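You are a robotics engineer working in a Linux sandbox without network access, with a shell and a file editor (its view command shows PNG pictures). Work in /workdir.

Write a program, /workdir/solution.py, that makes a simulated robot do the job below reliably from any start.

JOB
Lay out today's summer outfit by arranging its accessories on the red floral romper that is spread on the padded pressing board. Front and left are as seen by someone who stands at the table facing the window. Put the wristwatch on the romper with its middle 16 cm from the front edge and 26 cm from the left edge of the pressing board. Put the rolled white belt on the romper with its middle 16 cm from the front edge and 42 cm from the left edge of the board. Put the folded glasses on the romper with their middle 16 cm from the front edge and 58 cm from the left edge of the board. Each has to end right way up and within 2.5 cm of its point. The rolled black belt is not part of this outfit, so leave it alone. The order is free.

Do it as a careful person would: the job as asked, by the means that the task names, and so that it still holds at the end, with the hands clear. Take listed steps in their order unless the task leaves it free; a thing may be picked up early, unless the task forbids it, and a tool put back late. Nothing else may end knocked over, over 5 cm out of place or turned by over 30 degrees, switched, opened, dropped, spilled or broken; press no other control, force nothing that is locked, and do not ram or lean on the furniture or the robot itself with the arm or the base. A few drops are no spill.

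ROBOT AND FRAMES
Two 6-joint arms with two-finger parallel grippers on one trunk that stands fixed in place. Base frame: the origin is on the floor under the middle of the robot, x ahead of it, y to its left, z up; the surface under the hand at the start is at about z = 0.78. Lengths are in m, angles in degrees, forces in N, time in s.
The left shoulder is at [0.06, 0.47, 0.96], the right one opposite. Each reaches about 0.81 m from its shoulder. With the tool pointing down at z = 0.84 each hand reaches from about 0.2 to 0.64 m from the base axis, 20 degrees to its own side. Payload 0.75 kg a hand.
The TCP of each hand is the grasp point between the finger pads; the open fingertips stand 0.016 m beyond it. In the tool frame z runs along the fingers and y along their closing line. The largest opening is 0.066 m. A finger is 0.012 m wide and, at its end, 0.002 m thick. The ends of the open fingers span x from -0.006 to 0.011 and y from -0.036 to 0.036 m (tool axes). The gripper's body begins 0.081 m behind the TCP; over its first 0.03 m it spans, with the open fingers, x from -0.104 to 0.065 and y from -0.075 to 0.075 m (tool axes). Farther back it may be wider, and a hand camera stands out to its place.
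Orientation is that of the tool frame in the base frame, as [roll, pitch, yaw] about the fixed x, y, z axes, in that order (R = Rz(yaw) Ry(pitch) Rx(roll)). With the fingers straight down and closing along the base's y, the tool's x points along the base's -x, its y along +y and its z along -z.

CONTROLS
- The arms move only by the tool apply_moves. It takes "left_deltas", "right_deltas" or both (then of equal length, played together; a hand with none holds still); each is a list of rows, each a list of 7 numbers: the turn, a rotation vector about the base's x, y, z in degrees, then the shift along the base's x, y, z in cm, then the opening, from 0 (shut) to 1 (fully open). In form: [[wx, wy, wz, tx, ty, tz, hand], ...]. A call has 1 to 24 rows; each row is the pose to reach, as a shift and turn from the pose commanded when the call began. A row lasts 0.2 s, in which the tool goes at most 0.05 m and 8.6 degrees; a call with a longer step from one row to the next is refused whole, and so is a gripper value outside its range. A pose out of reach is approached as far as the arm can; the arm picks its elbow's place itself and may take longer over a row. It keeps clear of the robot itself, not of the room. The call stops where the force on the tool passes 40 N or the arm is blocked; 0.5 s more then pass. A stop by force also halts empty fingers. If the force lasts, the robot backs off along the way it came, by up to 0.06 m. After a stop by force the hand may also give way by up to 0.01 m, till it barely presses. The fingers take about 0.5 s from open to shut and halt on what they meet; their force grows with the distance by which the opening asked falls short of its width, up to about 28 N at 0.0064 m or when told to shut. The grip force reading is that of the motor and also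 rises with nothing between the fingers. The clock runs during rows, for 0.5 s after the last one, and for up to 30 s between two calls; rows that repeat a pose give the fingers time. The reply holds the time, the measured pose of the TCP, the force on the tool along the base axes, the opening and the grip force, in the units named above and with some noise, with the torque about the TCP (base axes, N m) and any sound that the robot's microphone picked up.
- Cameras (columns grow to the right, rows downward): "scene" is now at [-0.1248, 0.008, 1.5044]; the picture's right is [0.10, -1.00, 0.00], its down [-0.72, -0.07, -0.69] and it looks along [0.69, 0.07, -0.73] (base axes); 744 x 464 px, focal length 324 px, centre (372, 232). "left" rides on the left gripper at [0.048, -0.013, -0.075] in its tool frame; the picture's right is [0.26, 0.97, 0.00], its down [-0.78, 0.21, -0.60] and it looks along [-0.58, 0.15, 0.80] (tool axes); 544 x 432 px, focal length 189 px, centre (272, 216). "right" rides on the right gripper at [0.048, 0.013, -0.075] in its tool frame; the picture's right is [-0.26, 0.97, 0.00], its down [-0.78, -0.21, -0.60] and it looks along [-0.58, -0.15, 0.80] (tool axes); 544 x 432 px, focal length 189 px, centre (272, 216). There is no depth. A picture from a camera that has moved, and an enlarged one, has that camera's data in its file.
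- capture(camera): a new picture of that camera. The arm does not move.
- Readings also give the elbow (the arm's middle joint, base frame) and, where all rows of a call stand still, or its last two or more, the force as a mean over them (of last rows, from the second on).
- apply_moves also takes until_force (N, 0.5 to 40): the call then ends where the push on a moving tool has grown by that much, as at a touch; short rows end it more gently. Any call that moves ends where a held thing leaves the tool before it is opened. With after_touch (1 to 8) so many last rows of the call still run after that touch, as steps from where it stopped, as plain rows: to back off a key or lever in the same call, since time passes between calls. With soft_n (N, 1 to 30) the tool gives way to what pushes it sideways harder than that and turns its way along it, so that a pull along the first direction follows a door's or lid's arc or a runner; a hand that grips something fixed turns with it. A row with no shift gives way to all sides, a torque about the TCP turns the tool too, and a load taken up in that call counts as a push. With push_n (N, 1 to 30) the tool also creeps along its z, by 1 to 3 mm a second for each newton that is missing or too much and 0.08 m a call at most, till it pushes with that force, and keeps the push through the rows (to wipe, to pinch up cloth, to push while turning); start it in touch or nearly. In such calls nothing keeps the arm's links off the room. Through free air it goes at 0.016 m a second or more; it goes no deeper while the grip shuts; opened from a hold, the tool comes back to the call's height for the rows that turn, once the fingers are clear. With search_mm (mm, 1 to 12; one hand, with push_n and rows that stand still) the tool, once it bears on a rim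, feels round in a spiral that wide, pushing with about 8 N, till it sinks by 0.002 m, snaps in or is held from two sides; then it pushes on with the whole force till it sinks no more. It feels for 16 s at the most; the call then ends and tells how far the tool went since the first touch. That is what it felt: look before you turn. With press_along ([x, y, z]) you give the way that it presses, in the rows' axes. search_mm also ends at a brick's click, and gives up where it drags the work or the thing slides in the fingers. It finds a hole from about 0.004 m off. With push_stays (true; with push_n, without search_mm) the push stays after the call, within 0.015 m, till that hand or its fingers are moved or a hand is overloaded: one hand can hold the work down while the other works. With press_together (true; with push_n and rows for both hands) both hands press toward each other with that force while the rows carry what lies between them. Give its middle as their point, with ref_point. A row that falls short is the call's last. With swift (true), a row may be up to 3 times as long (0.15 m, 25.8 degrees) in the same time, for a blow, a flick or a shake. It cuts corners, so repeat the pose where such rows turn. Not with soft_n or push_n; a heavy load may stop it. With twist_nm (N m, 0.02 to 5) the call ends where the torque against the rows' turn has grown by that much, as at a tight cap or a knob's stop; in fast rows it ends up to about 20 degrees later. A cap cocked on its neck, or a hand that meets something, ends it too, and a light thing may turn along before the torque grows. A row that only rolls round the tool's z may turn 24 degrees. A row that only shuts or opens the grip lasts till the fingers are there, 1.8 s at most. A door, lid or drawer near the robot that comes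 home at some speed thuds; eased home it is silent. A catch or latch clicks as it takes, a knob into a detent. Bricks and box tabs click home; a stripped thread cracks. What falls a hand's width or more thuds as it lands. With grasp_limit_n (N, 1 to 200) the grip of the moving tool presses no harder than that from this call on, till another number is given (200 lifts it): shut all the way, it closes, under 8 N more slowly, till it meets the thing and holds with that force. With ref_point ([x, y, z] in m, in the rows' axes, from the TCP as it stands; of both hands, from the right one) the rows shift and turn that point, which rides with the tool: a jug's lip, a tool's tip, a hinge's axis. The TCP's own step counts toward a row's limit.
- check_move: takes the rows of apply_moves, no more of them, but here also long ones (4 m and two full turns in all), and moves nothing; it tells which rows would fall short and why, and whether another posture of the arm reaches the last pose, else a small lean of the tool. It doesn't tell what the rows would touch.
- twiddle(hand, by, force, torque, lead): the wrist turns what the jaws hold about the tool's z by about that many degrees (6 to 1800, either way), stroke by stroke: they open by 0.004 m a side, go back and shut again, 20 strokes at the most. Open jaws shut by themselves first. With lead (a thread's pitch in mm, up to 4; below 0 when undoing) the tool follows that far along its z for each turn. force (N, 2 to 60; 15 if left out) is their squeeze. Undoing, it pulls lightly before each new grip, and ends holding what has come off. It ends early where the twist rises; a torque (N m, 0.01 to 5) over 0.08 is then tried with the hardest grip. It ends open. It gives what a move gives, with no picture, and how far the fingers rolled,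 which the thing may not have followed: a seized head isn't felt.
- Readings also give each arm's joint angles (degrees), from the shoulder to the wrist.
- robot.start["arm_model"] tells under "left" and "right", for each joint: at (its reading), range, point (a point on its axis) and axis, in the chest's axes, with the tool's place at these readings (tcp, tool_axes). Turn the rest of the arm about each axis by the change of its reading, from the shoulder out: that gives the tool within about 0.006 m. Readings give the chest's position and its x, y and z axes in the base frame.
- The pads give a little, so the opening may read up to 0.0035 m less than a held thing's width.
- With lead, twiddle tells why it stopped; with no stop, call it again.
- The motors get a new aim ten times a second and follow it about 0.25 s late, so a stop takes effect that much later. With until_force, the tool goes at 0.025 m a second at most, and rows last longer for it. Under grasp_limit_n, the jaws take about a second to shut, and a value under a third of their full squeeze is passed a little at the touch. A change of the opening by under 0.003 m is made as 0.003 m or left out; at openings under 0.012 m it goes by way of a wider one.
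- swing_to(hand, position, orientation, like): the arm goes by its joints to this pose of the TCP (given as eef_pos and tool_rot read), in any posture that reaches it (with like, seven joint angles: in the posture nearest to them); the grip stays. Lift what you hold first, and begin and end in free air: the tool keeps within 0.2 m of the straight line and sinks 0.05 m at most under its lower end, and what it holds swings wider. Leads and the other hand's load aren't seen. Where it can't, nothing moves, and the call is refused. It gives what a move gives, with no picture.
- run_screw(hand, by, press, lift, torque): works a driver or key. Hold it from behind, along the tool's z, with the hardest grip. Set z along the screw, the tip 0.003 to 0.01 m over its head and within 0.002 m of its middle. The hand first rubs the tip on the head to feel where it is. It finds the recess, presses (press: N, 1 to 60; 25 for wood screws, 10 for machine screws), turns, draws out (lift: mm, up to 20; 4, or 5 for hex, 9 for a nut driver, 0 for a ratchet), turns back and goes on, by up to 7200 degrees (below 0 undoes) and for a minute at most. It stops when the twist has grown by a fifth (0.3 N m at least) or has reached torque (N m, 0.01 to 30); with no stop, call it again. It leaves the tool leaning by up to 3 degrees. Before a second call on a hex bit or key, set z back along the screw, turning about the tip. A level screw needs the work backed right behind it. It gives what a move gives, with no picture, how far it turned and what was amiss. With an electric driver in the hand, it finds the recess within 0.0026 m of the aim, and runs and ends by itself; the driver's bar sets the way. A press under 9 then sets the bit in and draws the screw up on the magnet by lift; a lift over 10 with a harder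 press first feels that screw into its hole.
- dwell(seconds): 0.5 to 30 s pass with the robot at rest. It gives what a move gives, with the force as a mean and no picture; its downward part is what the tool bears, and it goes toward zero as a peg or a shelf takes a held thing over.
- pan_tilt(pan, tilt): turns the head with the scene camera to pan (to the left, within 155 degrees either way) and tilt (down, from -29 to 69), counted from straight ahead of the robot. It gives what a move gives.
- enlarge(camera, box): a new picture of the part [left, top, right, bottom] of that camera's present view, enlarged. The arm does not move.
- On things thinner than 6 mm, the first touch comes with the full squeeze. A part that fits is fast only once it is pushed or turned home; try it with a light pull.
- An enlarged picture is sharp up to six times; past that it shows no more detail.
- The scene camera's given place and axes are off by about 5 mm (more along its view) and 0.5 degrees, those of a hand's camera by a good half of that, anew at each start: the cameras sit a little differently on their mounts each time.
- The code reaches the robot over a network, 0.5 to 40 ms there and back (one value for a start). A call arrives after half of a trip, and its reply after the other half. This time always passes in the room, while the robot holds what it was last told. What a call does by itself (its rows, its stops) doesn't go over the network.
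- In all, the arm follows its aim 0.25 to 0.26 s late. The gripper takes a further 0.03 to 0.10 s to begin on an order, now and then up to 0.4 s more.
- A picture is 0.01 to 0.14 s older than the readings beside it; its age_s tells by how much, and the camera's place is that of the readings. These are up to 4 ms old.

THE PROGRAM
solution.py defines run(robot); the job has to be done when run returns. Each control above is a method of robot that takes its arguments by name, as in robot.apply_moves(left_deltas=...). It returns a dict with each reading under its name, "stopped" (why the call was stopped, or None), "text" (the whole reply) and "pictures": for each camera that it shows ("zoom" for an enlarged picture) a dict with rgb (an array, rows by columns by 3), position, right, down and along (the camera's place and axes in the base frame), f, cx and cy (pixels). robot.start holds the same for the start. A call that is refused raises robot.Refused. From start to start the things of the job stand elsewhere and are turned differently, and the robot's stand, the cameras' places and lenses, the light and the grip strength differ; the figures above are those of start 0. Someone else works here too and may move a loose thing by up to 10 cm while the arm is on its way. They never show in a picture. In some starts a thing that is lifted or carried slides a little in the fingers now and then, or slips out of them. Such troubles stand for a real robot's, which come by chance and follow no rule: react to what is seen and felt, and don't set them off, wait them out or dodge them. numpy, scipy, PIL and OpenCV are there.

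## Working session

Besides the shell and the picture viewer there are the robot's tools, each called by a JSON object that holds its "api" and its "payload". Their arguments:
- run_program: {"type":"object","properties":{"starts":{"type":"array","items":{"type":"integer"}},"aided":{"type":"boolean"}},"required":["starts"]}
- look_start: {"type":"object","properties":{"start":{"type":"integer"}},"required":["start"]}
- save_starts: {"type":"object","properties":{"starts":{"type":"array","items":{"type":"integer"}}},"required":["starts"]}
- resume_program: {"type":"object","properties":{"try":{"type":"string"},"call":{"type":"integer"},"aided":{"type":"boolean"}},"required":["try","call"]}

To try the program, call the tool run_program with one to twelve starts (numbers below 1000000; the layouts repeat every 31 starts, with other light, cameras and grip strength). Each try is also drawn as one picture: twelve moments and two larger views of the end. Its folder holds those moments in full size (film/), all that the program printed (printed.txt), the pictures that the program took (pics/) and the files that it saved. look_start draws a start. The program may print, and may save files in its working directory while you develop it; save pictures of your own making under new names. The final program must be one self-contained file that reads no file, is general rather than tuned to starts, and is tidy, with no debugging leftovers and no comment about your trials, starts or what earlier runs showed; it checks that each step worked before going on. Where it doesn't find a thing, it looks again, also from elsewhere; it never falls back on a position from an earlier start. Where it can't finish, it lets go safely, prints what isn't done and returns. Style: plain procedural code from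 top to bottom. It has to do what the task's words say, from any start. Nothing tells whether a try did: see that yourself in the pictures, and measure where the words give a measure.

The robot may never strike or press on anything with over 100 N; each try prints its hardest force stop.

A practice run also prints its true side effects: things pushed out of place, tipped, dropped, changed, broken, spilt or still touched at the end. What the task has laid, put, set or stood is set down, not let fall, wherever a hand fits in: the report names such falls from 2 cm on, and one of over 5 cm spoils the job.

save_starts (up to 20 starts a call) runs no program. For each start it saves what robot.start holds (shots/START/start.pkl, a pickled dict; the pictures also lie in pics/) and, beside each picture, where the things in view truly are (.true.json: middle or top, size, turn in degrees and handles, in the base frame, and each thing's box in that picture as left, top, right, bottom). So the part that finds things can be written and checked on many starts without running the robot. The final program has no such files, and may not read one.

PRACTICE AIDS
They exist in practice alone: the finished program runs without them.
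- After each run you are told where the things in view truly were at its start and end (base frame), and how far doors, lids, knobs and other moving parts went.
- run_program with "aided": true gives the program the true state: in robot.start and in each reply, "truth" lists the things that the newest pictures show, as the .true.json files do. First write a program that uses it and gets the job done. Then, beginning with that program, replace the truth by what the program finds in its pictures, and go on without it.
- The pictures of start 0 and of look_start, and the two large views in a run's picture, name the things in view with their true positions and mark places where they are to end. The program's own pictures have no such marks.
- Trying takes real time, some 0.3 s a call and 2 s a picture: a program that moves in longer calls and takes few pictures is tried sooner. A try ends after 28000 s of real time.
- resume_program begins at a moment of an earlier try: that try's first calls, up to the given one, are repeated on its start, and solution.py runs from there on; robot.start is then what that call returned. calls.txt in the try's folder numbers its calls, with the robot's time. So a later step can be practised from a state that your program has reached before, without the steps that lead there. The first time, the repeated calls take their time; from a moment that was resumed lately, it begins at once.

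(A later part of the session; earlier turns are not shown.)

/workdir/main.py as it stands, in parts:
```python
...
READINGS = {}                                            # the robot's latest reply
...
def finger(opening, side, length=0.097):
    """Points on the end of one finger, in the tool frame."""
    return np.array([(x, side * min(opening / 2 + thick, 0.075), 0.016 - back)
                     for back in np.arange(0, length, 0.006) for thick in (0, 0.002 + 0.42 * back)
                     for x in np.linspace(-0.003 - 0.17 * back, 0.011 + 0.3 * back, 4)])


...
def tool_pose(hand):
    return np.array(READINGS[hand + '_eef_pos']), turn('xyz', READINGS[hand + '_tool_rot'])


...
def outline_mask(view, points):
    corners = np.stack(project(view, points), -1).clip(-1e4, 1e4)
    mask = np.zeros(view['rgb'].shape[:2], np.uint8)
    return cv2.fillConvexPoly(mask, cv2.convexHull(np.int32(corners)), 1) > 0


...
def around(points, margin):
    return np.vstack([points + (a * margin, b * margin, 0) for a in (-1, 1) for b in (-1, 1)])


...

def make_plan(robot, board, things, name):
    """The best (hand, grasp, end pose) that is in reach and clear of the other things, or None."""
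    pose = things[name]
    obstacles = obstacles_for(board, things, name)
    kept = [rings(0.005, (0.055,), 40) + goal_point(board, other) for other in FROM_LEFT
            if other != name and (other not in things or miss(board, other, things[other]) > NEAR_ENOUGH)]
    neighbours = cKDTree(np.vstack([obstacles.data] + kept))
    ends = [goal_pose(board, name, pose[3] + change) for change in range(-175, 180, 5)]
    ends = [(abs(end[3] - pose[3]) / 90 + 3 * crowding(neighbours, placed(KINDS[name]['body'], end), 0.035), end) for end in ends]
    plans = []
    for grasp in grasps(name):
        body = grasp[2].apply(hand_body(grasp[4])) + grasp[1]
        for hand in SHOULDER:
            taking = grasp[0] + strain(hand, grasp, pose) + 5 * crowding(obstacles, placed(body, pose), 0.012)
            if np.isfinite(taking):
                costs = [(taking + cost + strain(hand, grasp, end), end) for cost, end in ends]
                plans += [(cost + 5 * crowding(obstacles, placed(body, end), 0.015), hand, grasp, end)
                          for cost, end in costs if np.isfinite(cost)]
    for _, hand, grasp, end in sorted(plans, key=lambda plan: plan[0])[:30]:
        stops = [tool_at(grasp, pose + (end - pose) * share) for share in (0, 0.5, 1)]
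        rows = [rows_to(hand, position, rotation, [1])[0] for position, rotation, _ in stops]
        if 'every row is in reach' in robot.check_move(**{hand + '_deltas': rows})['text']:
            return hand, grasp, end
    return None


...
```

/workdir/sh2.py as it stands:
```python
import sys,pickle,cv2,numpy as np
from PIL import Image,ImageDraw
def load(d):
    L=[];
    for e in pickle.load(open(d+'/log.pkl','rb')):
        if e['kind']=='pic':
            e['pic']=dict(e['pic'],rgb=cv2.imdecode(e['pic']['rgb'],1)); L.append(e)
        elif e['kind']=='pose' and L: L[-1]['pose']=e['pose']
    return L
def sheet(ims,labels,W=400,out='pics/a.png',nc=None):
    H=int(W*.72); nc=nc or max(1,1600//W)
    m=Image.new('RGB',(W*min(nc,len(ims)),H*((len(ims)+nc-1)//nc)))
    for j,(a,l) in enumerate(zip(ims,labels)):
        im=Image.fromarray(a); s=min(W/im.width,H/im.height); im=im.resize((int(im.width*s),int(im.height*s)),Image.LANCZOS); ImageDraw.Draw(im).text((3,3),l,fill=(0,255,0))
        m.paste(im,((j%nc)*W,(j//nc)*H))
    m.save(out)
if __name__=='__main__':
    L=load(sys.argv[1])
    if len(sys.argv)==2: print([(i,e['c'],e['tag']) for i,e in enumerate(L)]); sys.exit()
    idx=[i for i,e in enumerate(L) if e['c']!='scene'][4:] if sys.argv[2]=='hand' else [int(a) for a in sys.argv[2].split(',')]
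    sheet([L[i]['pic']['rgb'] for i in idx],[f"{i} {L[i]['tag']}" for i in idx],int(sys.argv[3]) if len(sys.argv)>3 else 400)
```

```bash
cd /workdir && for s in 9 8 7 1; do echo == $s; grep -E "^(hand_look|take|creep|make_plan)|force|block|left the|sound" runs/008_start$s/log.txt | sed 's/hand_look/HL/; s/make_plan/MP/' | cut -c1-140 | sed -E 's/\[ ?0\.[0-9]+ +-?0\.[0-9]+ +0\.[0-9]+ +-?[0-9.]+ *\] change/ch/' | grep -v "creep: True"; done
```

```text
== 9
MP: watch left point [0.     0.     0.0204] z [-0.6428  0.     -0.766 ] az -90 turn 40 strain 0.00 0.01 clear 114 56
HL: watch m 0.74 ch [ 0.7 11.7 -7.6  0.3] vs true [-4.8 11.4 -6.6] yaw -0 tilt 1.0
HL: watch m 0.18 None change None 
take: FAILED
MP: watch left point [0.     0.     0.0202] z [-0.7071  0.     -0.7071] az -91 turn 40 strain 0.05 0.42 clear 109 49
HL: watch m 0.74 ch [  0.1  12.4 -11.    1.1] vs true [ -6.7  12.  -10. ] yaw 0 tilt 1.0
HL: watch m 0.76 ch [-1.8 -3.   0.4  0. ] vs true [-8.5  9.1 -9.7] yaw 0 tilt 1.0
HL: watch m 0.48 ch [ 6.6 -7.7 -5.   0. ] vs true [ -2.    1.3 -14.7] yaw 0 tilt 1.0
HL: watch m 0.45 ch [-0.4 -3.5 -3.3  0. ] vs true [ -2.4  -2.1 -18. ] yaw 0 tilt 1.0
HL: watch m 0.50 ch [-1.5 -4.  -1.5  0. ] vs true [ -3.9  -6.2 -19.5] yaw 0 tilt 1.0
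HL: watch m 0.57 ch [-2.3  8.2  6.2  0. ] vs true [ -6.2   2.  -13.3] yaw 0 tilt 1.0
HL: watch m 0.45 ch [ 4.8 -4.3 -3.5  0. ] vs true [ -1.4  -2.2 -16.8] yaw 0 tilt 1.0
take: FAILED
MP: watch left point [0.     0.     0.0202] z [-0.7071  0.     -0.7071] az -90 turn 40 strain 0.07 0.46 clear 109 49
HL: watch m 0.75 ch [  0.1  11.8 -11.1   0.7] vs true [ -6.7  11.3 -10.1] yaw 0 tilt 1.0
HL: watch m 0.77 ch [-1.8 -2.4  0.4  0. ] vs true [-8.4  8.9 -9.7] yaw 0 tilt 1.0
creep: False left [ 0.3  0.9 -5.5]
HL: watch m 0.60 ch [-1.4  1.6  0.7  0. ] vs true [-9.8 10.5 -9. ] yaw 0 tilt 1.0
take: FAILED
MP: belt right point [ 0.0104 -0.0272  0.039 ] z [ 0.554   0.1485 -0.8192] az 15 turn 0 strain 0.00 0.03 clear 62 78
HL: belt m 0.66 ch [16.1  1.   2.5  0. ] vs true [ 9.7 -0.7  3.5] yaw -0 tilt 1.0
HL: belt m 0.79 ch [-1.7  0.1 -1.9  0. ] vs true [ 8.  -0.6  1.5] yaw -0 tilt 1.0
HL: belt m 0.38 ch [-2.4 -2.2  1.6  0. ] vs true [ 3.6 -3.9  3.2] yaw -0 tilt 1.0
take: FAILED
MP: belt right point [ 0.0104 -0.0272  0.039 ] z [ 0.554   0.1485 -0.8192] az 12 turn 5 strain 0.00 0.00 clear 59 78
HL: belt m 0.69 ch [16.4  1.2  2.4  0. ] vs true [ 9.  -0.3  3.4] yaw 1 tilt 1.0
HL: belt m 0.80 ch [-1.7  0.3 -1.6  0. ] vs true [7.4 0.  1.9] yaw 1 tilt 1.0
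HL: belt m 0.61 ch [ 0.4  0.8 -1.   0. ] vs true [6.8 0.9 0.8] yaw 1 tilt 1.0
take: FAILED
MP: belt right point [ 0.0104 -0.0272  0.039 ] z [ 0.554   0.1485 -0.8192] az 8 turn 10 strain 0.00 0.00 clear 57 78
HL: belt m 0.70 ch [16.1  1.2  3.2  0. ] vs true [ 9.2 -0.9  4.2] yaw 0 tilt 1.0
HL: belt m 0.83 ch [-1.9  0.3 -2.2  0. ] vs true [ 7.3 -0.6  2. ] yaw 0 tilt 1.0
HL: belt m 0.61 ch [ 2.   2.7 -0.8  0. ] vs true [7.2 0.1 1.1] yaw 0 tilt 1.0
take: FAILED
MP: glasses right point [0.     0.008  0.0347] z [ 0.4226 -0.31   -0.8517] az 8 turn 5 strain 0.00 0.01 clear 15 80
HL: glasses m 0.38 ch [20.6 -1.9  6.6  2.2] vs true [10.6 -5.8  6.6] yaw 2 tilt 0.0
HL: glasses m 0.40 ch [-1.4  0.9 -0.   0. ] vs true [ 9.2 -5.   6.6] yaw 2 tilt 0.0
HL: glasses m 0.33 ch [-2.1  2.2 -1.2  0. ] vs true [ 7.1 -2.8  5.4] yaw 2 tilt 0.0
take: ok width 0.0394 off [-2.6  2.5  0.2]
creep: False left [ -1.1  -1.1 -17.2]
== 8
MP: watch left point [0.     0.     0.0202] z [-0.7071  0.     -0.7071] az -88 turn 35 strain 0.00 0.05 clear 61 50
HL: watch m 0.35 None change None 
take: FAILED
MP: watch left point [0.     0.     0.0204] z [-0.6428  0.     -0.766 ] az -94 turn 50 strain 0.00 0.23 clear 48 55
HL: watch m 0.48 ch [-4.8 -2.6 -0.2  4.8] vs true [-2.7 -9.   0.8] yaw 0 tilt 1.0
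HL: watch m 0.69 ch [ 2.3 -3.1 -3.4  0. ] vs true [ -0.4 -12.1  -2.5] yaw 0 tilt 1.0
HL: watch m 0.37 ch [2.6 3.2 1.9 0. ] vs true [ 2.2 -8.9 -0.7] yaw 0 tilt 1.0
HL: watch m 0.38 ch [-0.4  2.4  2.2  0. ] vs true [ 1.9 -6.5  1.5] yaw 0 tilt 1.0
creep: False left [-0.7 -0.4 -2.2]
HL: watch m 0.46 ch [-5.4  8.9  3.2  0. ] vs true [-3.5  2.4  4.7] yaw 0 tilt 1.0
take: FAILED
MP: watch left point [0.     0.     0.0204] z [-0.6428  0.     -0.766 ] az -94 turn 50 strain 0.00 0.23 clear 48 55
HL: watch m 0.47 ch [-5.  -3.8 -0.4  4.8] vs true [ -2.9 -10.2   0.6] yaw 0 tilt 1.0
HL: watch m 0.71 ch [ 2.6 -2.1 -3.3  0. ] vs true [ -0.3 -12.3  -2.8] yaw 0 tilt 1.0
HL: watch m 0.40 ch [2.3 3.9 2.1 0. ] vs true [ 1.9 -8.4 -0.6] yaw 0 tilt 1.0
HL: watch m 0.39 ch [0.2 1.9 2.2 0. ] vs true [ 2.1 -6.5  1.6] yaw 0 tilt 1.0
HL: watch m 0.38 ch [-0.4 -0.  -0.4  0. ] vs true [ 1.7 -6.5  1.2] yaw 0 tilt 1.0
creep: False left [-0.4  0.2 -2.5]
HL: watch m 0.46 ch [-4.2  5.2  1.9  0. ] vs true [-2.4 -1.3  3.1] yaw 0 tilt 1.0
take: ok width 0.0378 off [-4.3  5.5 -0.3]
creep: False left [ -1.3   0.6 -10.8]
MP: belt right point [ 0.003 -0.029  0.039] z [ 0.5736  0.     -0.8192] az -0 turn 15 strain 0.00 0.13 clear 35 79
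HL: belt m 0.55 [  0.3203  -0.1694   0.7792 359.6027] change [-15.    6.4  -0.8   0. ] vs true [-13.1   0.5   0.2] yaw -0 tilt 1.0
HL: belt m 0.67 [  0.326   -0.171    0.776  359.6027] change [ 5.7 -1.6 -3.2  0. ] vs true [-7.4 -1.1 -3. ] yaw -0 tilt 1.0
HL: belt m 1.01 [  0.3313  -0.1718   0.7724 359.6027] change [ 5.4 -0.8 -3.6  0. ] vs true [-2.1 -1.9 -6.6] yaw -0 tilt 1.0
HL: belt m 0.99 [  0.3317  -0.1718   0.7726 359.6027] change [ 0.4 -0.   0.2  0. ] vs true [-1.7 -1.9 -6.4] yaw -0 tilt 1.0
creep: False left [-0.8 -4.1 -6.8]
HL: belt m 0.78 [  0.3387  -0.1709   0.7725 359.6027] change [ 7.   0.9 -0.   0. ] vs true [-1.7 -3.  -6.5] yaw -0 tilt 1.0
take: FAILED
MP: belt right point [ 0.003 -0.029  0.039] z [ 0.5736  0.     -0.8192] az 0 turn 15 strain 0.00 0.12 clear 32 79
HL: belt m 1.00 ch [-5.5  6.  -7.8  0. ] vs true [-4.1 -0.1 -6.8] yaw 0 tilt 1.0
HL: belt m 1.01 ch [ 1.9 -2.5  0.4  0. ] vs true [-2.1 -2.7 -6.4] yaw 0 tilt 1.0
HL: belt m 1.02 ch [0.2 0.4 0.3 0. ] vs true [-1.9 -2.3 -6.1] yaw 0 tilt 1.0
creep: False left [-1.4 -4.6 -6.7]
HL: belt m 0.77 ch [ 6.9 -2.3 -0.2  0. ] vs true [-1.1 -3.5 -6.3] yaw -1 tilt 1.0
take: FAILED
MP: belt right point [ 0.003 -0.029  0.039] z [ 0.5736  0.     -0.8192] az 1 turn 15 strain 0.00 0.11 clear 28 78
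HL: belt m 1.01 ch [-4.9  6.1 -7.5  0. ] vs true [-3.1  0.1 -6.5] yaw -0 tilt 1.0
HL: belt m 1.04 ch [ 1.5 -2.1  0.2  0. ] vs true [-1.6 -1.9 -6.2] yaw -0 tilt 1.0
HL: belt m 1.02 ch [-0.3 -0.4 -0.3  0. ] vs true [-1.9 -2.3 -6.5] yaw -0 tilt 1.0
creep: False left [-1.7 -4.6 -6.8]
HL: belt m 0.79 ch [8.1 0.6 0.1 0. ] vs true [-1.8 -2.7 -6.4] yaw -1 tilt 1.0
take: FAILED
MP: glasses right point [-0.015   0.0045  0.0306] z [ 0.4226 -0.1574 -0.8925] az 4 turn 0 strain 0.00 0.00 clear 12 83
HL: glasses m 0.31 ch [-4.3  7.5 -9.6 -0.8] vs true [-3.2 -0.1 -9.6] yaw -2 tilt 0.0
HL: glasses m 0.22 ch [ 0.8 -2.6 -2.3  0. ] vs true [ -2.4  -2.7 -11.9] yaw -2 tilt 0.0
HL: glasses m 0.23 ch [ 0.8 -0.4 -0.1  0. ] vs true [ -1.6  -3.1 -12. ] yaw -2 tilt 0.0
    #267 t196 r cmd [ 1.1 -1.5 -4.4] got [0.1 0.2 0.2] at [0.2969, -0.2796, 0.8023] F[-4.7, -3.2, 6.2] o 0.0569 j6 34.5 stopped in row 1 (ri
creep: False left [ 0.6 -1.5 -3.7]
HL: glasses m 0.18 ch [-3.4 -0.4  2.9  0. ] vs true [-5.  -3.5 -9.1] yaw -2 tilt 0.0
take: ok width 0.0403 off [-1.5 -0.4 -6.3]
creep: False left [ -3.5   0.1 -26.3]
== 7
MP: watch left point [0.     0.     0.0202] z [-0.7071  0.     -0.7071] az -89 turn 40 strain 0.00 0.55 clear 27 49
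HL: watch m 0.61 ch [-6.3 -3.5 -1.1 -2.4] vs true [-2.7  1.3 -0.1] yaw -1 tilt 1.0
HL: watch m 0.74 ch [ 1.5 -1.4 -0.3  0. ] vs true [-1.2 -0.  -0.4] yaw -1 tilt 1.0
HL: watch m 0.25 None change None 
take: FAILED
MP: watch left point [0.     0.     0.0202] z [-0.7071  0.     -0.7071] az -89 turn 40 strain 0.00 0.55 clear 27 49
HL: watch m 0.63 ch [-6.  -3.7 -0.9 -3. ] vs true [-2.4  1.3  0.1] yaw -2 tilt 1.0
HL: watch m 0.74 ch [ 1.3 -0.9 -0.2  0. ] vs true [-1.1  0.3 -0.2] yaw -2 tilt 1.0
HL: watch m 0.31 None change None 
take: FAILED
MP: watch left point [0.     0.     0.0202] z [-0.7071  0.     -0.7071] az -89 turn 40 strain 0.00 0.55 clear 27 49
HL: watch m 0.61 ch [-6.7 -3.4 -1.  -2.3] vs true [-3.1  1.6 -0. ] yaw -1 tilt 1.0
HL: watch m 0.74 ch [ 2.  -1.5 -0.1  0. ] vs true [-1.1  0.  -0.2] yaw -1 tilt 1.0
HL: watch m 0.34 None change None 
take: FAILED
MP: belt right point [ 0.003 -0.029  0.039] z [ 0.5736  0.     -0.8192] az 0 turn 0 strain 0.00 0.00 clear 79 82
HL: belt m 0.91 ch [-3.1 -9.4 -2.2  0. ] vs true [ 2.1 -5.1 -1.2] yaw 0 tilt 1.0
HL: belt m 0.17 None change None 
take: FAILED
MP: belt right point [ 0.0104 -0.0272  0.039 ] z [ 0.554   0.1485 -0.8192] az 8 turn 0 strain 0.00 0.00 clear 109 80
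HL: belt m 0.46 ch [-13.8  -9.3   5.8   0. ] vs true [-8.9 -6.   6.8] yaw 0 tilt 1.0
HL: belt m 0.90 ch [10.6  0.8 -7.   0. ] vs true [ 1.8 -5.2 -0.2] yaw 0 tilt 1.0
HL: belt m 0.90 ch [ 0.9  0.2 -0.4  0. ] vs true [ 2.7 -5.  -0.6] yaw 0 tilt 1.0
HL: belt m 0.33 None change None 
take: FAILED
MP: belt right point [ 0.0104 -0.0272  0.039 ] z [ 0.554   0.1485 -0.8192] az 7 turn 0 strain 0.00 0.00 clear 118 80
HL: belt m 0.56 [  0.3198  -0.0471   0.7866 352.2461] change [-12.4  -7.9   6.6   0. ] vs true [-7.9 -4.8  7.6] yaw 0 tilt 1.0
HL: belt m 0.76 [  0.3288  -0.0479   0.7794 352.2461] change [ 9.  -0.8 -7.2  0. ] vs true [ 1.1 -5.5  0.4] yaw 0 tilt 1.0
HL: belt m 0.91 [  0.3295  -0.0475   0.7786 352.2461] change [ 0.6  0.4 -0.8  0. ] vs true [ 1.8 -5.2 -0.4] yaw 0 tilt 1.0
creep: False left [  6.1  -3.9 -16.9]
HL: belt m 0.82 [  0.338   -0.0419   0.7781 352.2461] change [ 8.5  5.6 -0.5  0. ] vs true [ 2.3 -4.5 -0.9] yaw 0 tilt 1.0
take: FAILED
MP: glasses right point [0.     0.008  0.0347] z [ 0.4226 -0.31   -0.8517] az 9 turn 0 strain 0.00 0.01 clear 57 86
HL: glasses m 0.45 ch [-6.7 -9.9 -2.6  1. ] vs true [-2.8 -7.2 -2.6] yaw 1 tilt 0.0
HL: glasses m 0.45 ch [1.3 0.6 0.2 0. ] vs true [-1.5 -6.6 -2.4] yaw 1 tilt 0.0
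HL: glasses m 0.32 ch [0.6 1.7 3.1 0. ] vs true [-0.9 -4.9  0.7] yaw 1 tilt 0.0
take: ok width 0.0393 off [-0.7  1.7  4.8]
creep: False left [ -2.1   2.9 -12.2]
== 1
MP: watch left point [0.     0.     0.0204] z [-0.6428  0.     -0.766 ] az -89 turn 45 strain 0.00 0.00 clear 91 55
HL: watch m 0.57 ch [0.7 3.1 1.6 3. ] vs true [1.4 5.1 2.6] yaw 4 tilt 1.0
HL: watch m 0.16 None change None 
take: FAILED
MP: watch left point [0.     0.     0.0204] z [-0.6428  0.     -0.766 ] az -89 turn 45 strain 0.00 0.00 clear 101 55
HL: watch m 0.60 ch [0.4 2.7 1.1 2.9] vs true [1.6 4.7 2.1] yaw 4 tilt 1.0
HL: watch m 0.81 ch [-1.1 -0.6 -1.2  0. ] vs true [0.5 4.1 0.9] yaw 4 tilt 1.0
HL: watch m 0.70 ch [1.  1.2 0.2 0. ] vs true [1.5 5.3 1.1] yaw 4 tilt 1.0
take: ok width 0.0384 off [0.5 1.7 1. ]
creep: False left [ -4.2   0.7 -20.5]
MP: belt right point [ 0.003 -0.029  0.039] z [ 0.5736  0.     -0.8192] az 0 turn 15 strain 0.00 0.21 clear 84 79
HL: belt m 0.87 ch [7.2 5.9 5.4 0. ] vs true [8.7 8.7 6.4] yaw 0 tilt 1.0
HL: belt m 0.83 ch [-4.1 -0.7 -2.7  0. ] vs true [4.6 8.1 3.7] yaw 0 tilt 1.0
HL: belt m 0.78 ch [0.2 0.7 0.  0. ] vs true [4.8 8.8 3.7] yaw 0 tilt 1.0
creep: False left [  4.3  -4.1 -15.2]
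HL: belt m 0.40 ch [ 3.  3. -0.  0.] vs true [-2.2  3.8  3.7] yaw 0 tilt 1.0
take: FAILED
MP: belt right point [ 0.003 -0.029  0.039] z [ 0.5736  0.     -0.8192] az 0 turn 15 strain 0.00 0.20 clear 86 79
HL: belt m 0.86 ch [6.9 5.6 5.7 0. ] vs true [8.  8.8 6.7] yaw 0 tilt 1.0
HL: belt m 0.83 ch [-3.3 -0.4 -2.9  0. ] vs true [4.6 8.4 3.7] yaw 0 tilt 1.0
HL: belt m 0.82 ch [-0.4  0.6  0.5  0. ] vs true [4.2 9.  4.2] yaw 0 tilt 1.0
HL: belt m 0.65 ch [-0.3 -0.1 -1.5  0. ] vs true [1.9 8.8 2.7] yaw -1 tilt 1.0
take: FAILED
MP: belt right point [ 0.003 -0.029  0.039] z [ 0.5736  0.     -0.8192] az 2 turn 15 strain 0.00 0.18 clear 84 78
HL: belt m 0.60 ch [-1.6  5.9 11.5  0. ] vs true [-0.6  9.4 12.5] yaw 0 tilt 1.0
HL: belt m 0.60 ch [-0.8  0.2 -2.7  0. ] vs true [-1.3  9.6  9.8] yaw 0 tilt 1.0
HL: belt m 0.52 ch [ 3.6  1.3 -4.   0. ] vs true [-2.8  3.9  5.8] yaw -1 tilt 1.0
take: ok width 0.033 off [ 0.3 -2.1 -6.2]
creep: False left [ -2.1  -1.1 -21.2]
MP: glasses right point [0.     0.008  0.0347] z [ 0.4226 -0.31   -0.8517] az 8 turn 15 strain 0.00 0.00 clear 13 43
HL: glasses m 0.38 ch [17.9 -1.2 11.   5.7] vs true [17.9 -0.3 11. ] yaw 5 tilt 0.0
HL: glasses m 0.40 ch [-5.   0.5 -0.5  0. ] vs true [12.9  0.2 10.5] yaw 5 tilt 0.0
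HL: glasses m 0.40 ch [ 0.1  0.7 -0.2  0. ] vs true [13.   0.9 10.3] yaw 5 tilt 0.0
HL: glasses m 0.39 ch [0.4 0.1 0.1 0. ] vs true [13.3  1.  10.4] yaw 5 tilt 0.0
HL: glasses m 0.31 ch [-4.9  2.7 -2.6  0. ] vs true [8.5 3.7 7.9] yaw 5 tilt 0.0
take: ok width 0.0392 off [-4.5  4.3 -1.5]
creep: False left [ -1.4   0.3 -18.6]
```

```bash
cd /workdir && awk '/take right belt/{n++} n==2' runs/008_start9/log.txt | head -26 | cut -c1-150; echo; awk '/take right belt/{n++} n==2' runs/008_start8/log.txt | head -26 | cut -c1-150; grep -h "stopped in" runs/008_start8/log.txt; grep -h -B1 "FAILED\|withdraw right belt" runs/008_start*/log.txt | grep "cmd \[0. 0. 0.\]" | cut -c1-150;  grep -h "r cmd \[0. 0. 0.\]" runs/008_start*/log.txt | cut -c1-150;  awk '/take left watch/{n++} n==3' runs/008_start9/log.txt | head -28 | tail -14| cut -c1-150
```

```text
> take right belt
    #118 t110 r cmd [ -51.6  349.6 -108.7] got [ -50.9  336.9 -114.8] at [0.246, -0.1295, 0.9178] F[-2.7, -12.7, -0.3] o 0.0478 j6 48.9  
    #119 t111 r cmd [ -0.7  12.7 -43.9] got [  2.4  17.8 -37.6] at [0.2484, -0.1117, 0.8802] F[0.0, 3.9, 5.5] o 0.0478 j6 43.5  
    #120 pic 45 {'camera': 'right', 'box': [62, 0, 544, 204]}
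hand_look: belt m 0.69 [ 0.2905 -0.0801  0.7824 -3.4218] change [16.4  1.2  2.4  0. ] vs true [ 9.  -0.3  3.4] yaw 1 tilt 1.0
    #121 t112 r cmd [ 32.9   0.1 -32.5] got [ 30.1  -2.9 -35.7] at [0.2785, -0.1146, 0.8445] F[-4.8, -11.7, 4.7] o 0.0478 j6 37.9  
    #122 t112 r cmd [2.8 3.  3.2] got [1.9 3.2 1.7] at [0.2804, -0.1114, 0.8462] F[-3.2, -11.7, 1.9] o 0.0478 j6 37.7  
    #123 pic 46 {'camera': 'right', 'box': [200, 0, 474, 214]}
hand_look: belt m 0.80 [ 0.2889 -0.0798  0.7809 -3.4218] change [-1.7  0.3 -1.6  0. ] vs true [7.4 0.  1.9] yaw 1 tilt 1.0
    #124 t113 r cmd [ 2.2  0.7 -4.5] got [ 2.6  0.4 -2.8] at [0.283, -0.111, 0.8434] F[-5.7, -12.6, 3.9] o 0.0478 j6 37.7  
    #125 t114 r cmd [ 1.8  0.7 -4.8] got [ 3.2  1.9 -3.9] at [0.2862, -0.1091, 0.8395] F[-4.3, -7.6, 4.1] o 0.0478 j6 36.8  
    #126 t115 r cmd [ 1.5 -0.6 -5.2] got [ 1.2  0.1 -5.3] at [0.2874, -0.109, 0.8342] F[-2.6, -6.2, 4.9] o 0.0478 j6 36.1  
    #127 t116 r cmd [ 3.1 -0.1 -4. ] got [ 1.7 -0.8 -4.6] at [0.2891, -0.1098, 0.8296] F[-6.0, -12.0, 5.4] o 0.0478 j6 35.9  
    #128 t116 r cmd [ 4.   1.3 -3.2] got [ 3.8  0.6 -3.6] at [0.2929, -0.1092, 0.826] F[-6.5, -12.6, 6.2] o 0.0478 j6 35.4  
    #129 t117 r cmd [ 3.1  1.2 -3.8] got [ 4.1  2.3 -3.8] at [0.297, -0.1069, 0.8222] F[-5.1, -8.0, 5.0] o 0.0478 j6 34.9  
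    #130 t118 r cmd [ 1.2 -0.6 -3.1] got [ 1.8  1.1 -1.3] at [0.2988, -0.1058, 0.8209] F[-3.0, -3.7, 5.6] o 0.0478 j6 34.2  
creep: True left [-1.2 -1.8 -1. ]
    #131 pic 47 {'camera': 'right', 'box': [156, 0, 544, 233]}
hand_look: belt m 0.61 [ 0.2893 -0.079   0.7798 -3.4218] change [ 0.4  0.8 -1.   0. ] vs true [6.8 0.9 0.8] yaw 1 tilt 1.0
    #132 t124 r cmd [0. 0. 0.] got [0.9 0.8 0.4] at [0.2997, -0.105, 0.8213] F[-3.9, -6.6, 6.0] o 0.0379 j6 34.1  
    #133 t125 r cmd [0. 0. 0.] got [ 0.3 -0.2 -0.3] at [0.3, -0.1052, 0.821] F[-2.2, -2.5, 4.6] o 0.0478 j6 34.1  
> withdraw right belt
    #134 t126 r cmd [-5.6 -1.2  8.2] got [-2.9 -1.5 -0.3] at [0.2971, -0.1067, 0.8207] F[6.3, 10.4, -5.5] o 0.0478 j6 34.6  
    #135 t126 r cmd [-3.6  0.2  9.8] got [-6.6 -1.2  5.5] at [0.2905, -0.1079, 0.8262] F[6.1, 12.5, -7.3] o 0.0478 j6 35.5  
    #136 t127 r cmd [-1.7  0.4 11.1] got [-1.2  0.5 12.7] at [0.2893, -0.1074, 0.8389] F[5.6, 12.6, -8.8] o 0.0478 j6 36.0  
    #137 t128 r cmd [-6.7 -1.4  7.4] got [-5.7 -1.3  6.9] at [0.2836, -0.1087, 0.8458] F[6.2, 12.8, -7.4] o 0.0478 j6 36.9  

> take right belt
    #170 t131 r cmd [  -2.3  259.7 -104.9] got [  -3.4  253.2 -103.5] at [0.2953, -0.2147, 0.9253] F[-4.5, -9.6, 0.4] o 0.0479 j6 48.2  
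    #171 t132 r cmd [  1.1   6.5 -51.4] got [  2.8  12.3 -48. ] at [0.2981, -0.2024, 0.8773] F[1.0, 2.4, 6.0] o 0.0479 j6 40.9  
    #172 pic 65 {'camera': 'right', 'box': [77, 0, 544, 206]}
hand_look: belt m 1.00 [ 0.3263 -0.1731  0.7722  0.0255] change [-5.5  6.  -7.8  0. ] vs true [-4.1 -0.1 -6.8] yaw 0 tilt 1.0
    #173 t133 r cmd [ 12.9   0.3 -39.9] got [ 10.3  -0.1 -40.9] at [0.3084, -0.2025, 0.8364] F[-2.1, -1.2, 5.2] o 0.0479 j6 35.5  
    #174 t134 r cmd [2.6 0.4 1. ] got [ 2.1 -0.8 -2.3] at [0.3105, -0.2033, 0.8341] F[-4.9, -9.7, 2.5] o 0.0479 j6 35.5  
    #175 t134 r cmd [0.5 1.2 3.3] got [ 1.  -0.6  0.6] at [0.3115, -0.2039, 0.8347] F[-3.1, -5.4, -0.4] o 0.0479 j6 35.8  
    #176 pic 66 {'camera': 'right', 'box': [202, 0, 490, 212]}
hand_look: belt m 1.01 [ 0.3283 -0.1757  0.7726  0.0255] change [ 1.9 -2.5  0.4  0. ] vs true [-2.1 -2.7 -6.4] yaw 0 tilt 1.0
    #177 t135 r cmd [ 1.4 -0.8  3.1] got [ 1.6 -1.8 -0.1] at [0.3131, -0.2057, 0.8346] F[-1.3, 2.3, -5.3] o 0.0479 j6 35.7  
    #178 t136 r cmd [-0.2  1.   3.2] got [0.3 1.  0.6] at [0.3134, -0.2047, 0.8352] F[2.0, 4.6, -7.3] o 0.0479 j6 35.5  
    #179 t137 r cmd [-0.5  0.   2.6] got [1.1 1.8 4. ] at [0.3145, -0.2029, 0.8392] F[4.4, 12.4, -7.2] o 0.0479 j6 35.1  
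    #180 pic 67 {'camera': 'right', 'box': [192, 0, 471, 208]}
hand_look: belt m 1.02 [ 0.3285 -0.1753  0.7729  0.0255] change [0.2 0.4 0.3 0. ] vs true [-1.9 -2.3 -6.1] yaw 0 tilt 1.0
    #181 t138 r cmd [ 1.4 -1.4 -5.1] got [ 0.9 -0.3  0.9] at [0.3154, -0.2032, 0.8401] F[-1.1, 2.1, 1.2] o 0.0479 j6 34.9  
    #182 t138 r cmd [ 0.4 -1.1 -5.8] got [ 1.4 -0.8 -1.5] at [0.3168, -0.204, 0.8386] F[-3.2, -3.6, 4.0] o 0.0479 j6 34.6  
    #183 t139 r cmd [ 0.2 -0.3 -6. ] got [-1.1 -1.8 -7.8] at [0.3157, -0.2058, 0.8308] F[-5.8, -9.6, 3.7] o 0.0479 j6 34.6  
    #184 t140 r cmd [ 4.6  1.5 -2.9] got [ 3.7  1.1 -2.4] at [0.3194, -0.2047, 0.8284] F[-6.0, -8.6, 4.9] o 0.0479 j6 34.6  
    #185 t140 r cmd [ 3.2  0.4 -3.8] got [ 3.9  0.7 -3.3] at [0.3233, -0.204, 0.8251] F[-6.4, -6.9, 4.7] o 0.0479 j6 33.6  
    #186 t141 r cmd [ 2.2 -0.3 -4.6] got [ 2.3  0.4 -3.5] at [0.3256, -0.2036, 0.8216] F[-4.5, -4.5, 6.2] o 0.0479 j6 33.0  
    #187 t142 r cmd [ 2.3 -0.7 -4.5] got [ 2.3  1.4 -2.7] at [0.3279, -0.2022, 0.8189] F[-8.1, -6.0, 8.2] o 0.0482 j6 32.4  
    #188 t143 r cmd [ 2.  -2.1 -4.7] got [3.  2.5 0. ] at [0.3309, -0.1997, 0.8189] F[-10.2, -7.5, 13.9] o 0.0479 j6 32.4  
    #189 t143 r cmd [-0.  -4.6 -6.1] got [ 2.   0.  -0.3] at [0.3329, -0.1997, 0.8186] F[-8.2, -5.1, 21.8] o 0.0479 j6 32.4  
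creep: False left [-1.4 -4.6 -6.7]
> ease_off right
    #267 t196 r cmd [ 1.1 -1.5 -4.4] got [0.1 0.2 0.2] at [0.2969, -0.2796, 0.8023] F[-4.7, -3.2, 6.2] o 0.0569 j6 34.5 stopped in row 1 (right hand): the force on the tool passed its limit at 40 N (the readings are from after the stop); the commanded pose is now the measured one 
    #144 t106 r cmd [0. 0. 0.] got [ 0.1 -0.7 -0.2] at [0.3083, -0.1701, 0.8212] F[-3.6, -7.3, 3.7] o 0.0476 j6 37.1  
    #194 t144 r cmd [0. 0. 0.] got [-1.1  0.3 -0.9] at [0.6182, -0.093, 0.8371] F[9.6, 7.0, 0.3] o 0.0478 j6 41.6  
    #105 t97 r cmd [0. 0. 0.] got [ 0.2 -0.2 -0.2] at [0.3035, -0.1052, 0.8207] F[-2.3, -1.4, 4.8] o 0.0478 j6 31.3  
    #133 t125 r cmd [0. 0. 0.] got [ 0.3 -0.2 -0.3] at [0.3, -0.1052, 0.821] F[-2.2, -2.5, 4.6] o 0.0478 j6 34.1  
    #163 t155 r cmd [0. 0. 0.] got [ 0.  -0.6 -1. ] at [0.2957, -0.1044, 0.8208] F[-3.3, -9.4, 10.0] o 0.0475 j6 37.2  
    #143 t105 r cmd [0. 0. 0.] got [1.1 1.1 0.2] at [0.3082, -0.1694, 0.8214] F[-5.3, -8.0, 5.5] o 0.0356 j6 37.1  
    #144 t106 r cmd [0. 0. 0.] got [ 0.1 -0.7 -0.2] at [0.3083, -0.1701, 0.8212] F[-3.6, -7.3, 3.7] o 0.0476 j6 37.1  
    #179 t131 r cmd [0. 0. 0.] got [1.4 0.5 0.5] at [0.3045, -0.1677, 0.83] F[-2.3, -5.7, 11.0] o 0.033 j6 36.0  
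    #194 t144 r cmd [0. 0. 0.] got [-1.1  0.3 -0.9] at [0.6182, -0.093, 0.8371] F[9.6, 7.0, 0.3] o 0.0478 j6 41.6  
    #244 t178 r cmd [0. 0. 0.] got [ 0.8  0.2 -0.2] at [0.3743, -0.3036, 0.8241] F[-6.0, -5.1, 7.0] o 0.0392 j6 41.0  
    #260 t192 r cmd [0. 0. 0.] got [-2.  -0.2 -1.1] at [0.6282, -0.2199, 0.8339] F[-11.9, -7.3, 2.4] o 0.0584 j6 52.2  
    #184 t153 r cmd [0. 0. 0.] got [ 0.  -0.4 -0.3] at [0.2967, -0.3196, 0.8106] F[0.4, 3.5, 6.9] o 0.0393 j6 41.6  
    #201 t169 r cmd [0. 0. 0.] got [ 0.7 -1.   0.3] at [0.6254, -0.2793, 0.8219] F[1.1, 1.0, 0.5] o 0.0584 j6 57.7  
    #270 t199 r cmd [0. 0. 0.] got [0.9 1.2 1.6] at [0.2956, -0.2811, 0.8078] F[1.8, 3.8, -1.1] o 0.0403 j6 35.8  
    #283 t210 r cmd [0. 0. 0.] got [-2.8  1.2 -1.8] at [0.6052, -0.2287, 0.8198] F[-18.2, -12.1, 2.2] o 0.0583 j6 54.0  
    #104 t96 r cmd [0. 0. 0.] got [1.1 0.9 0.2] at [0.3033, -0.105, 0.8209] F[-3.7, -3.9, 6.7] o 0.0379 j6 31.3  
    #105 t97 r cmd [0. 0. 0.] got [ 0.2 -0.2 -0.2] at [0.3035, -0.1052, 0.8207] F[-2.3, -1.4, 4.8] o 0.0478 j6 31.3  
    #132 t124 r cmd [0. 0. 0.] got [0.9 0.8 0.4] at [0.2997, -0.105, 0.8213] F[-3.9, -6.6, 6.0] o 0.0379 j6 34.1  
    #133 t125 r cmd [0. 0. 0.] got [ 0.3 -0.2 -0.3] at [0.3, -0.1052, 0.821] F[-2.2, -2.5, 4.6] o 0.0478 j6 34.1  
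    #162 t154 r cmd [0. 0. 0.] got [1.2 2.  0.9] at [0.2957, -0.1038, 0.8218] F[-3.6, -9.2, 11.7] o 0.0377 j6 37.2  
    #163 t155 r cmd [0. 0. 0.] got [ 0.  -0.6 -1. ] at [0.2957, -0.1044, 0.8208] F[-3.3, -9.4, 10.0] o 0.0475 j6 37.2  
    #195 t182 r cmd [0. 0. 0.] got [ 0.2 -0.9 -0.4] at [0.3695, -0.2163, 0.8198] F[2.2, 9.2, 7.2] o 0.0394 j6 51.2  
    #210 t196 r cmd [0. 0. 0.] got [ 0.6 -1.4  0.5] at [0.6306, -0.2264, 0.8314] F[0.4, 0.6, -0.4] o 0.0583 j6 61.8  
    #73 t62 l cmd [ 0.3  0.8 -5. ] got [ 0.  -0.1  0. ] at [0.2333, 0.092, 0.7949] F[-4.4, 3.5, 5.5] o 0.054 j6 28.6  ["left hand out of reach, approa
creep: False left [ 0.3  0.9 -5.5]
> ease_off left
    #74 t63 l cmd [ 0.  0. 12.] got [-3.1  2.5  0.4] at [0.2302, 0.0945, 0.7953] F[2.5, -1.9, -12.1] o 0.054 j6 27.9  
    #75 pic 33 {'camera': 'left', 'box': [209, 0, 544, 207]}
hand_look: watch m 0.60 [ 0.2322  0.0945  0.77   90.2797] change [-1.4  1.6  0.7  0. ] vs true [-9.8 10.5 -9. ] yaw 0 tilt 1.0
    #76 t66 l cmd [0. 0. 0.] got [ 0.9 -1.2  2.8] at [0.2311, 0.0933, 0.7981] F[4.7, -3.4, -9.2] o 0.0 j6 27.7  
    #77 t67 l cmd [0. 0. 0.] got [-0.5  0.2  0. ] at [0.2306, 0.0935, 0.7981] F[0.4, -2.5, -6.6] o 0.054 j6 27.7  
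> withdraw left watch
    #78 t68 l cmd [ 0.  0. 10.] got [-1.1  0.1  7.6] at [0.2295, 0.0936, 0.8057] F[1.0, -3.4, -10.6] o 0.054 j6 27.1  
    #79 t68 l cmd [ 1.1 -0.1 10. ] got [ 2.9 -1.8 12.3] at [0.2324, 0.0918, 0.818] F[6.5, -9.4, -10.8] o 0.054 j6 26.5  
    #80 t69 l cmd [-1.8  1.7  6.1] got [-1.6  2.5  4. ] at [0.2308, 0.0943, 0.822] F[4.8, -6.3, -11.3] o 0.054 j6 26.1  
    #81 t70 l cmd [-0.2 -0.8  2.1] got [0.4 0.6 1.2] at [0.2312, 0.0949, 0.8232] F[4.0, -4.4, -10.8] o 0.054 j6 25.6  
creep: True left [-0.6 -1.4 -0.1]
```

```bash
cd /workdir && grep -h "out of reach" runs/008_start*/log.txt | cut -c1-420; grep -B8 "stopped in" runs/008_start8/log.txt | cut -c1-140; cat > sh3.py <<'E'
from sh2 import *
import main as P
def fitview(e,mount=True):
    v=dict(e['pic']); c=e['c']; v['hidden']=np.zeros(v['rgb'].shape[:2],bool)
    P.READINGS.update(e['r'])
    o,R=(np.zeros(3),P.Rotation.identity()) if c=='scene' else P.tool_pose(c)
    v['position']=v['position']+R.apply(e['mount'].get(c,np.zeros(3)))
    if c!='scene':
        for s in(-1,1): v['hidden']|=P.outline_mask(v,R.apply(P.around(P.finger(e['r'][c+'_opening'],s,.07),.001))+o)
    return v
if __name__=='__main__':
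    ims=[];lab=[]
    for spec in sys.argv[2:]:
        d,pat=spec.split(':'); L=load('runs/'+d)
        idx=[int(a) for a in pat.split(',')] if pat[0].isdigit() else [i for i,e in enumerate(L) if all(w in e['tag']+' '+e['c'] for w in pat.split('+'))]
        for i in idx: ims.append(L[i]['pic']['rgb']); lab.append(f"{d} {i} {L[i]['tag']}")
    sheet(ims[:30],lab[:30],int(sys.argv[1]))
E
python sh3.py 320 008_start8:hand_look+watch 008_start7:hand_look+watch 008_start8:hand_look+glasses 008_start1:hand_look+watch
```

```text
    #72 t61 l cmd [ 0.1  0.8 -5. ] got [-0.2  0.  -0.1] at [0.2333, 0.0921, 0.7949] F[-3.9, 3.7, 5.6] o 0.054 j6 28.5  ["left hand out of reach, approached as far as the arm can: row 1 (row 1: the arm would meet the robot's body; short by 0.005 m and 0.0 degrees)"]
    #73 t62 l cmd [ 0.3  0.8 -5. ] got [ 0.  -0.1  0. ] at [0.2333, 0.092, 0.7949] F[-4.4, 3.5, 5.5] o 0.054 j6 28.6  ["left hand out of reach, approached as far as the arm can: row 1 (row 1: the arm would meet the robot's body; short by 0.005 m and 0.0 degrees)"]
    #259 t190 r cmd [ 1.9 -0.9 -4.5] got [ 0.8 -0.6 -5.4] at [0.2821, -0.2751, 0.8282] F[-0.6, 2.2, 6.5] o 0.058 j6 39.6  
    #260 t190 r cmd [ 3.3 -1.2 -3.8] got [ 3.1 -1.7 -3.2] at [0.2852, -0.2768, 0.825] F[-2.0, 0.5, 5.8] o 0.058 j6 38.7  
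    #261 t191 r cmd [ 2.1 -0.2 -4.6] got [ 0.7 -1.9 -6. ] at [0.2859, -0.2787, 0.819] F[-3.3, -4.1, 5.5] o 0.058 j6 37.9  
    #262 t192 r cmd [ 3.9  0.7 -3.9] got [ 2.8 -0.8 -4.2] at [0.2887, -0.2795, 0.8148] F[-6.0, -6.1, 5.9] o 0.058 j6 37.2  
    #263 t193 r cmd [ 3.2  0.6 -4.2] got [ 4.3  1.7 -3.5] at [0.293, -0.2778, 0.8113] F[-3.8, -3.3, 7.0] o 0.058 j6 36.2  
    #264 t193 r cmd [ 0.8 -1.9 -4.9] got [ 1.2 -1.5 -5.3] at [0.2942, -0.2793, 0.806] F[-4.1, -2.0, 6.6] o 0.058 j6 35.5  
    #265 t194 r cmd [ 1.9 -1.3 -4.5] got [ 2.3 -0.7 -3.3] at [0.2965, -0.28, 0.8027] F[-1.2, 0.4, 5.2] o 0.058 j6 34.6  
    #266 t195 r cmd [ 1.3 -1.3 -4.8] got [ 0.3  0.2 -0.6] at [0.2968, -0.2798, 0.8021] F[-12.3, -5.9, 18.0] o 0.0572 j6 34.4  
    #267 t196 r cmd [ 1.1 -1.5 -4.4] got [0.1 0.2 0.2] at [0.2969, -0.2796, 0.8023] F[-4.7, -3.2, 6.2] o 0.0569 j6 34.5 stopped in row 1 (ri
```

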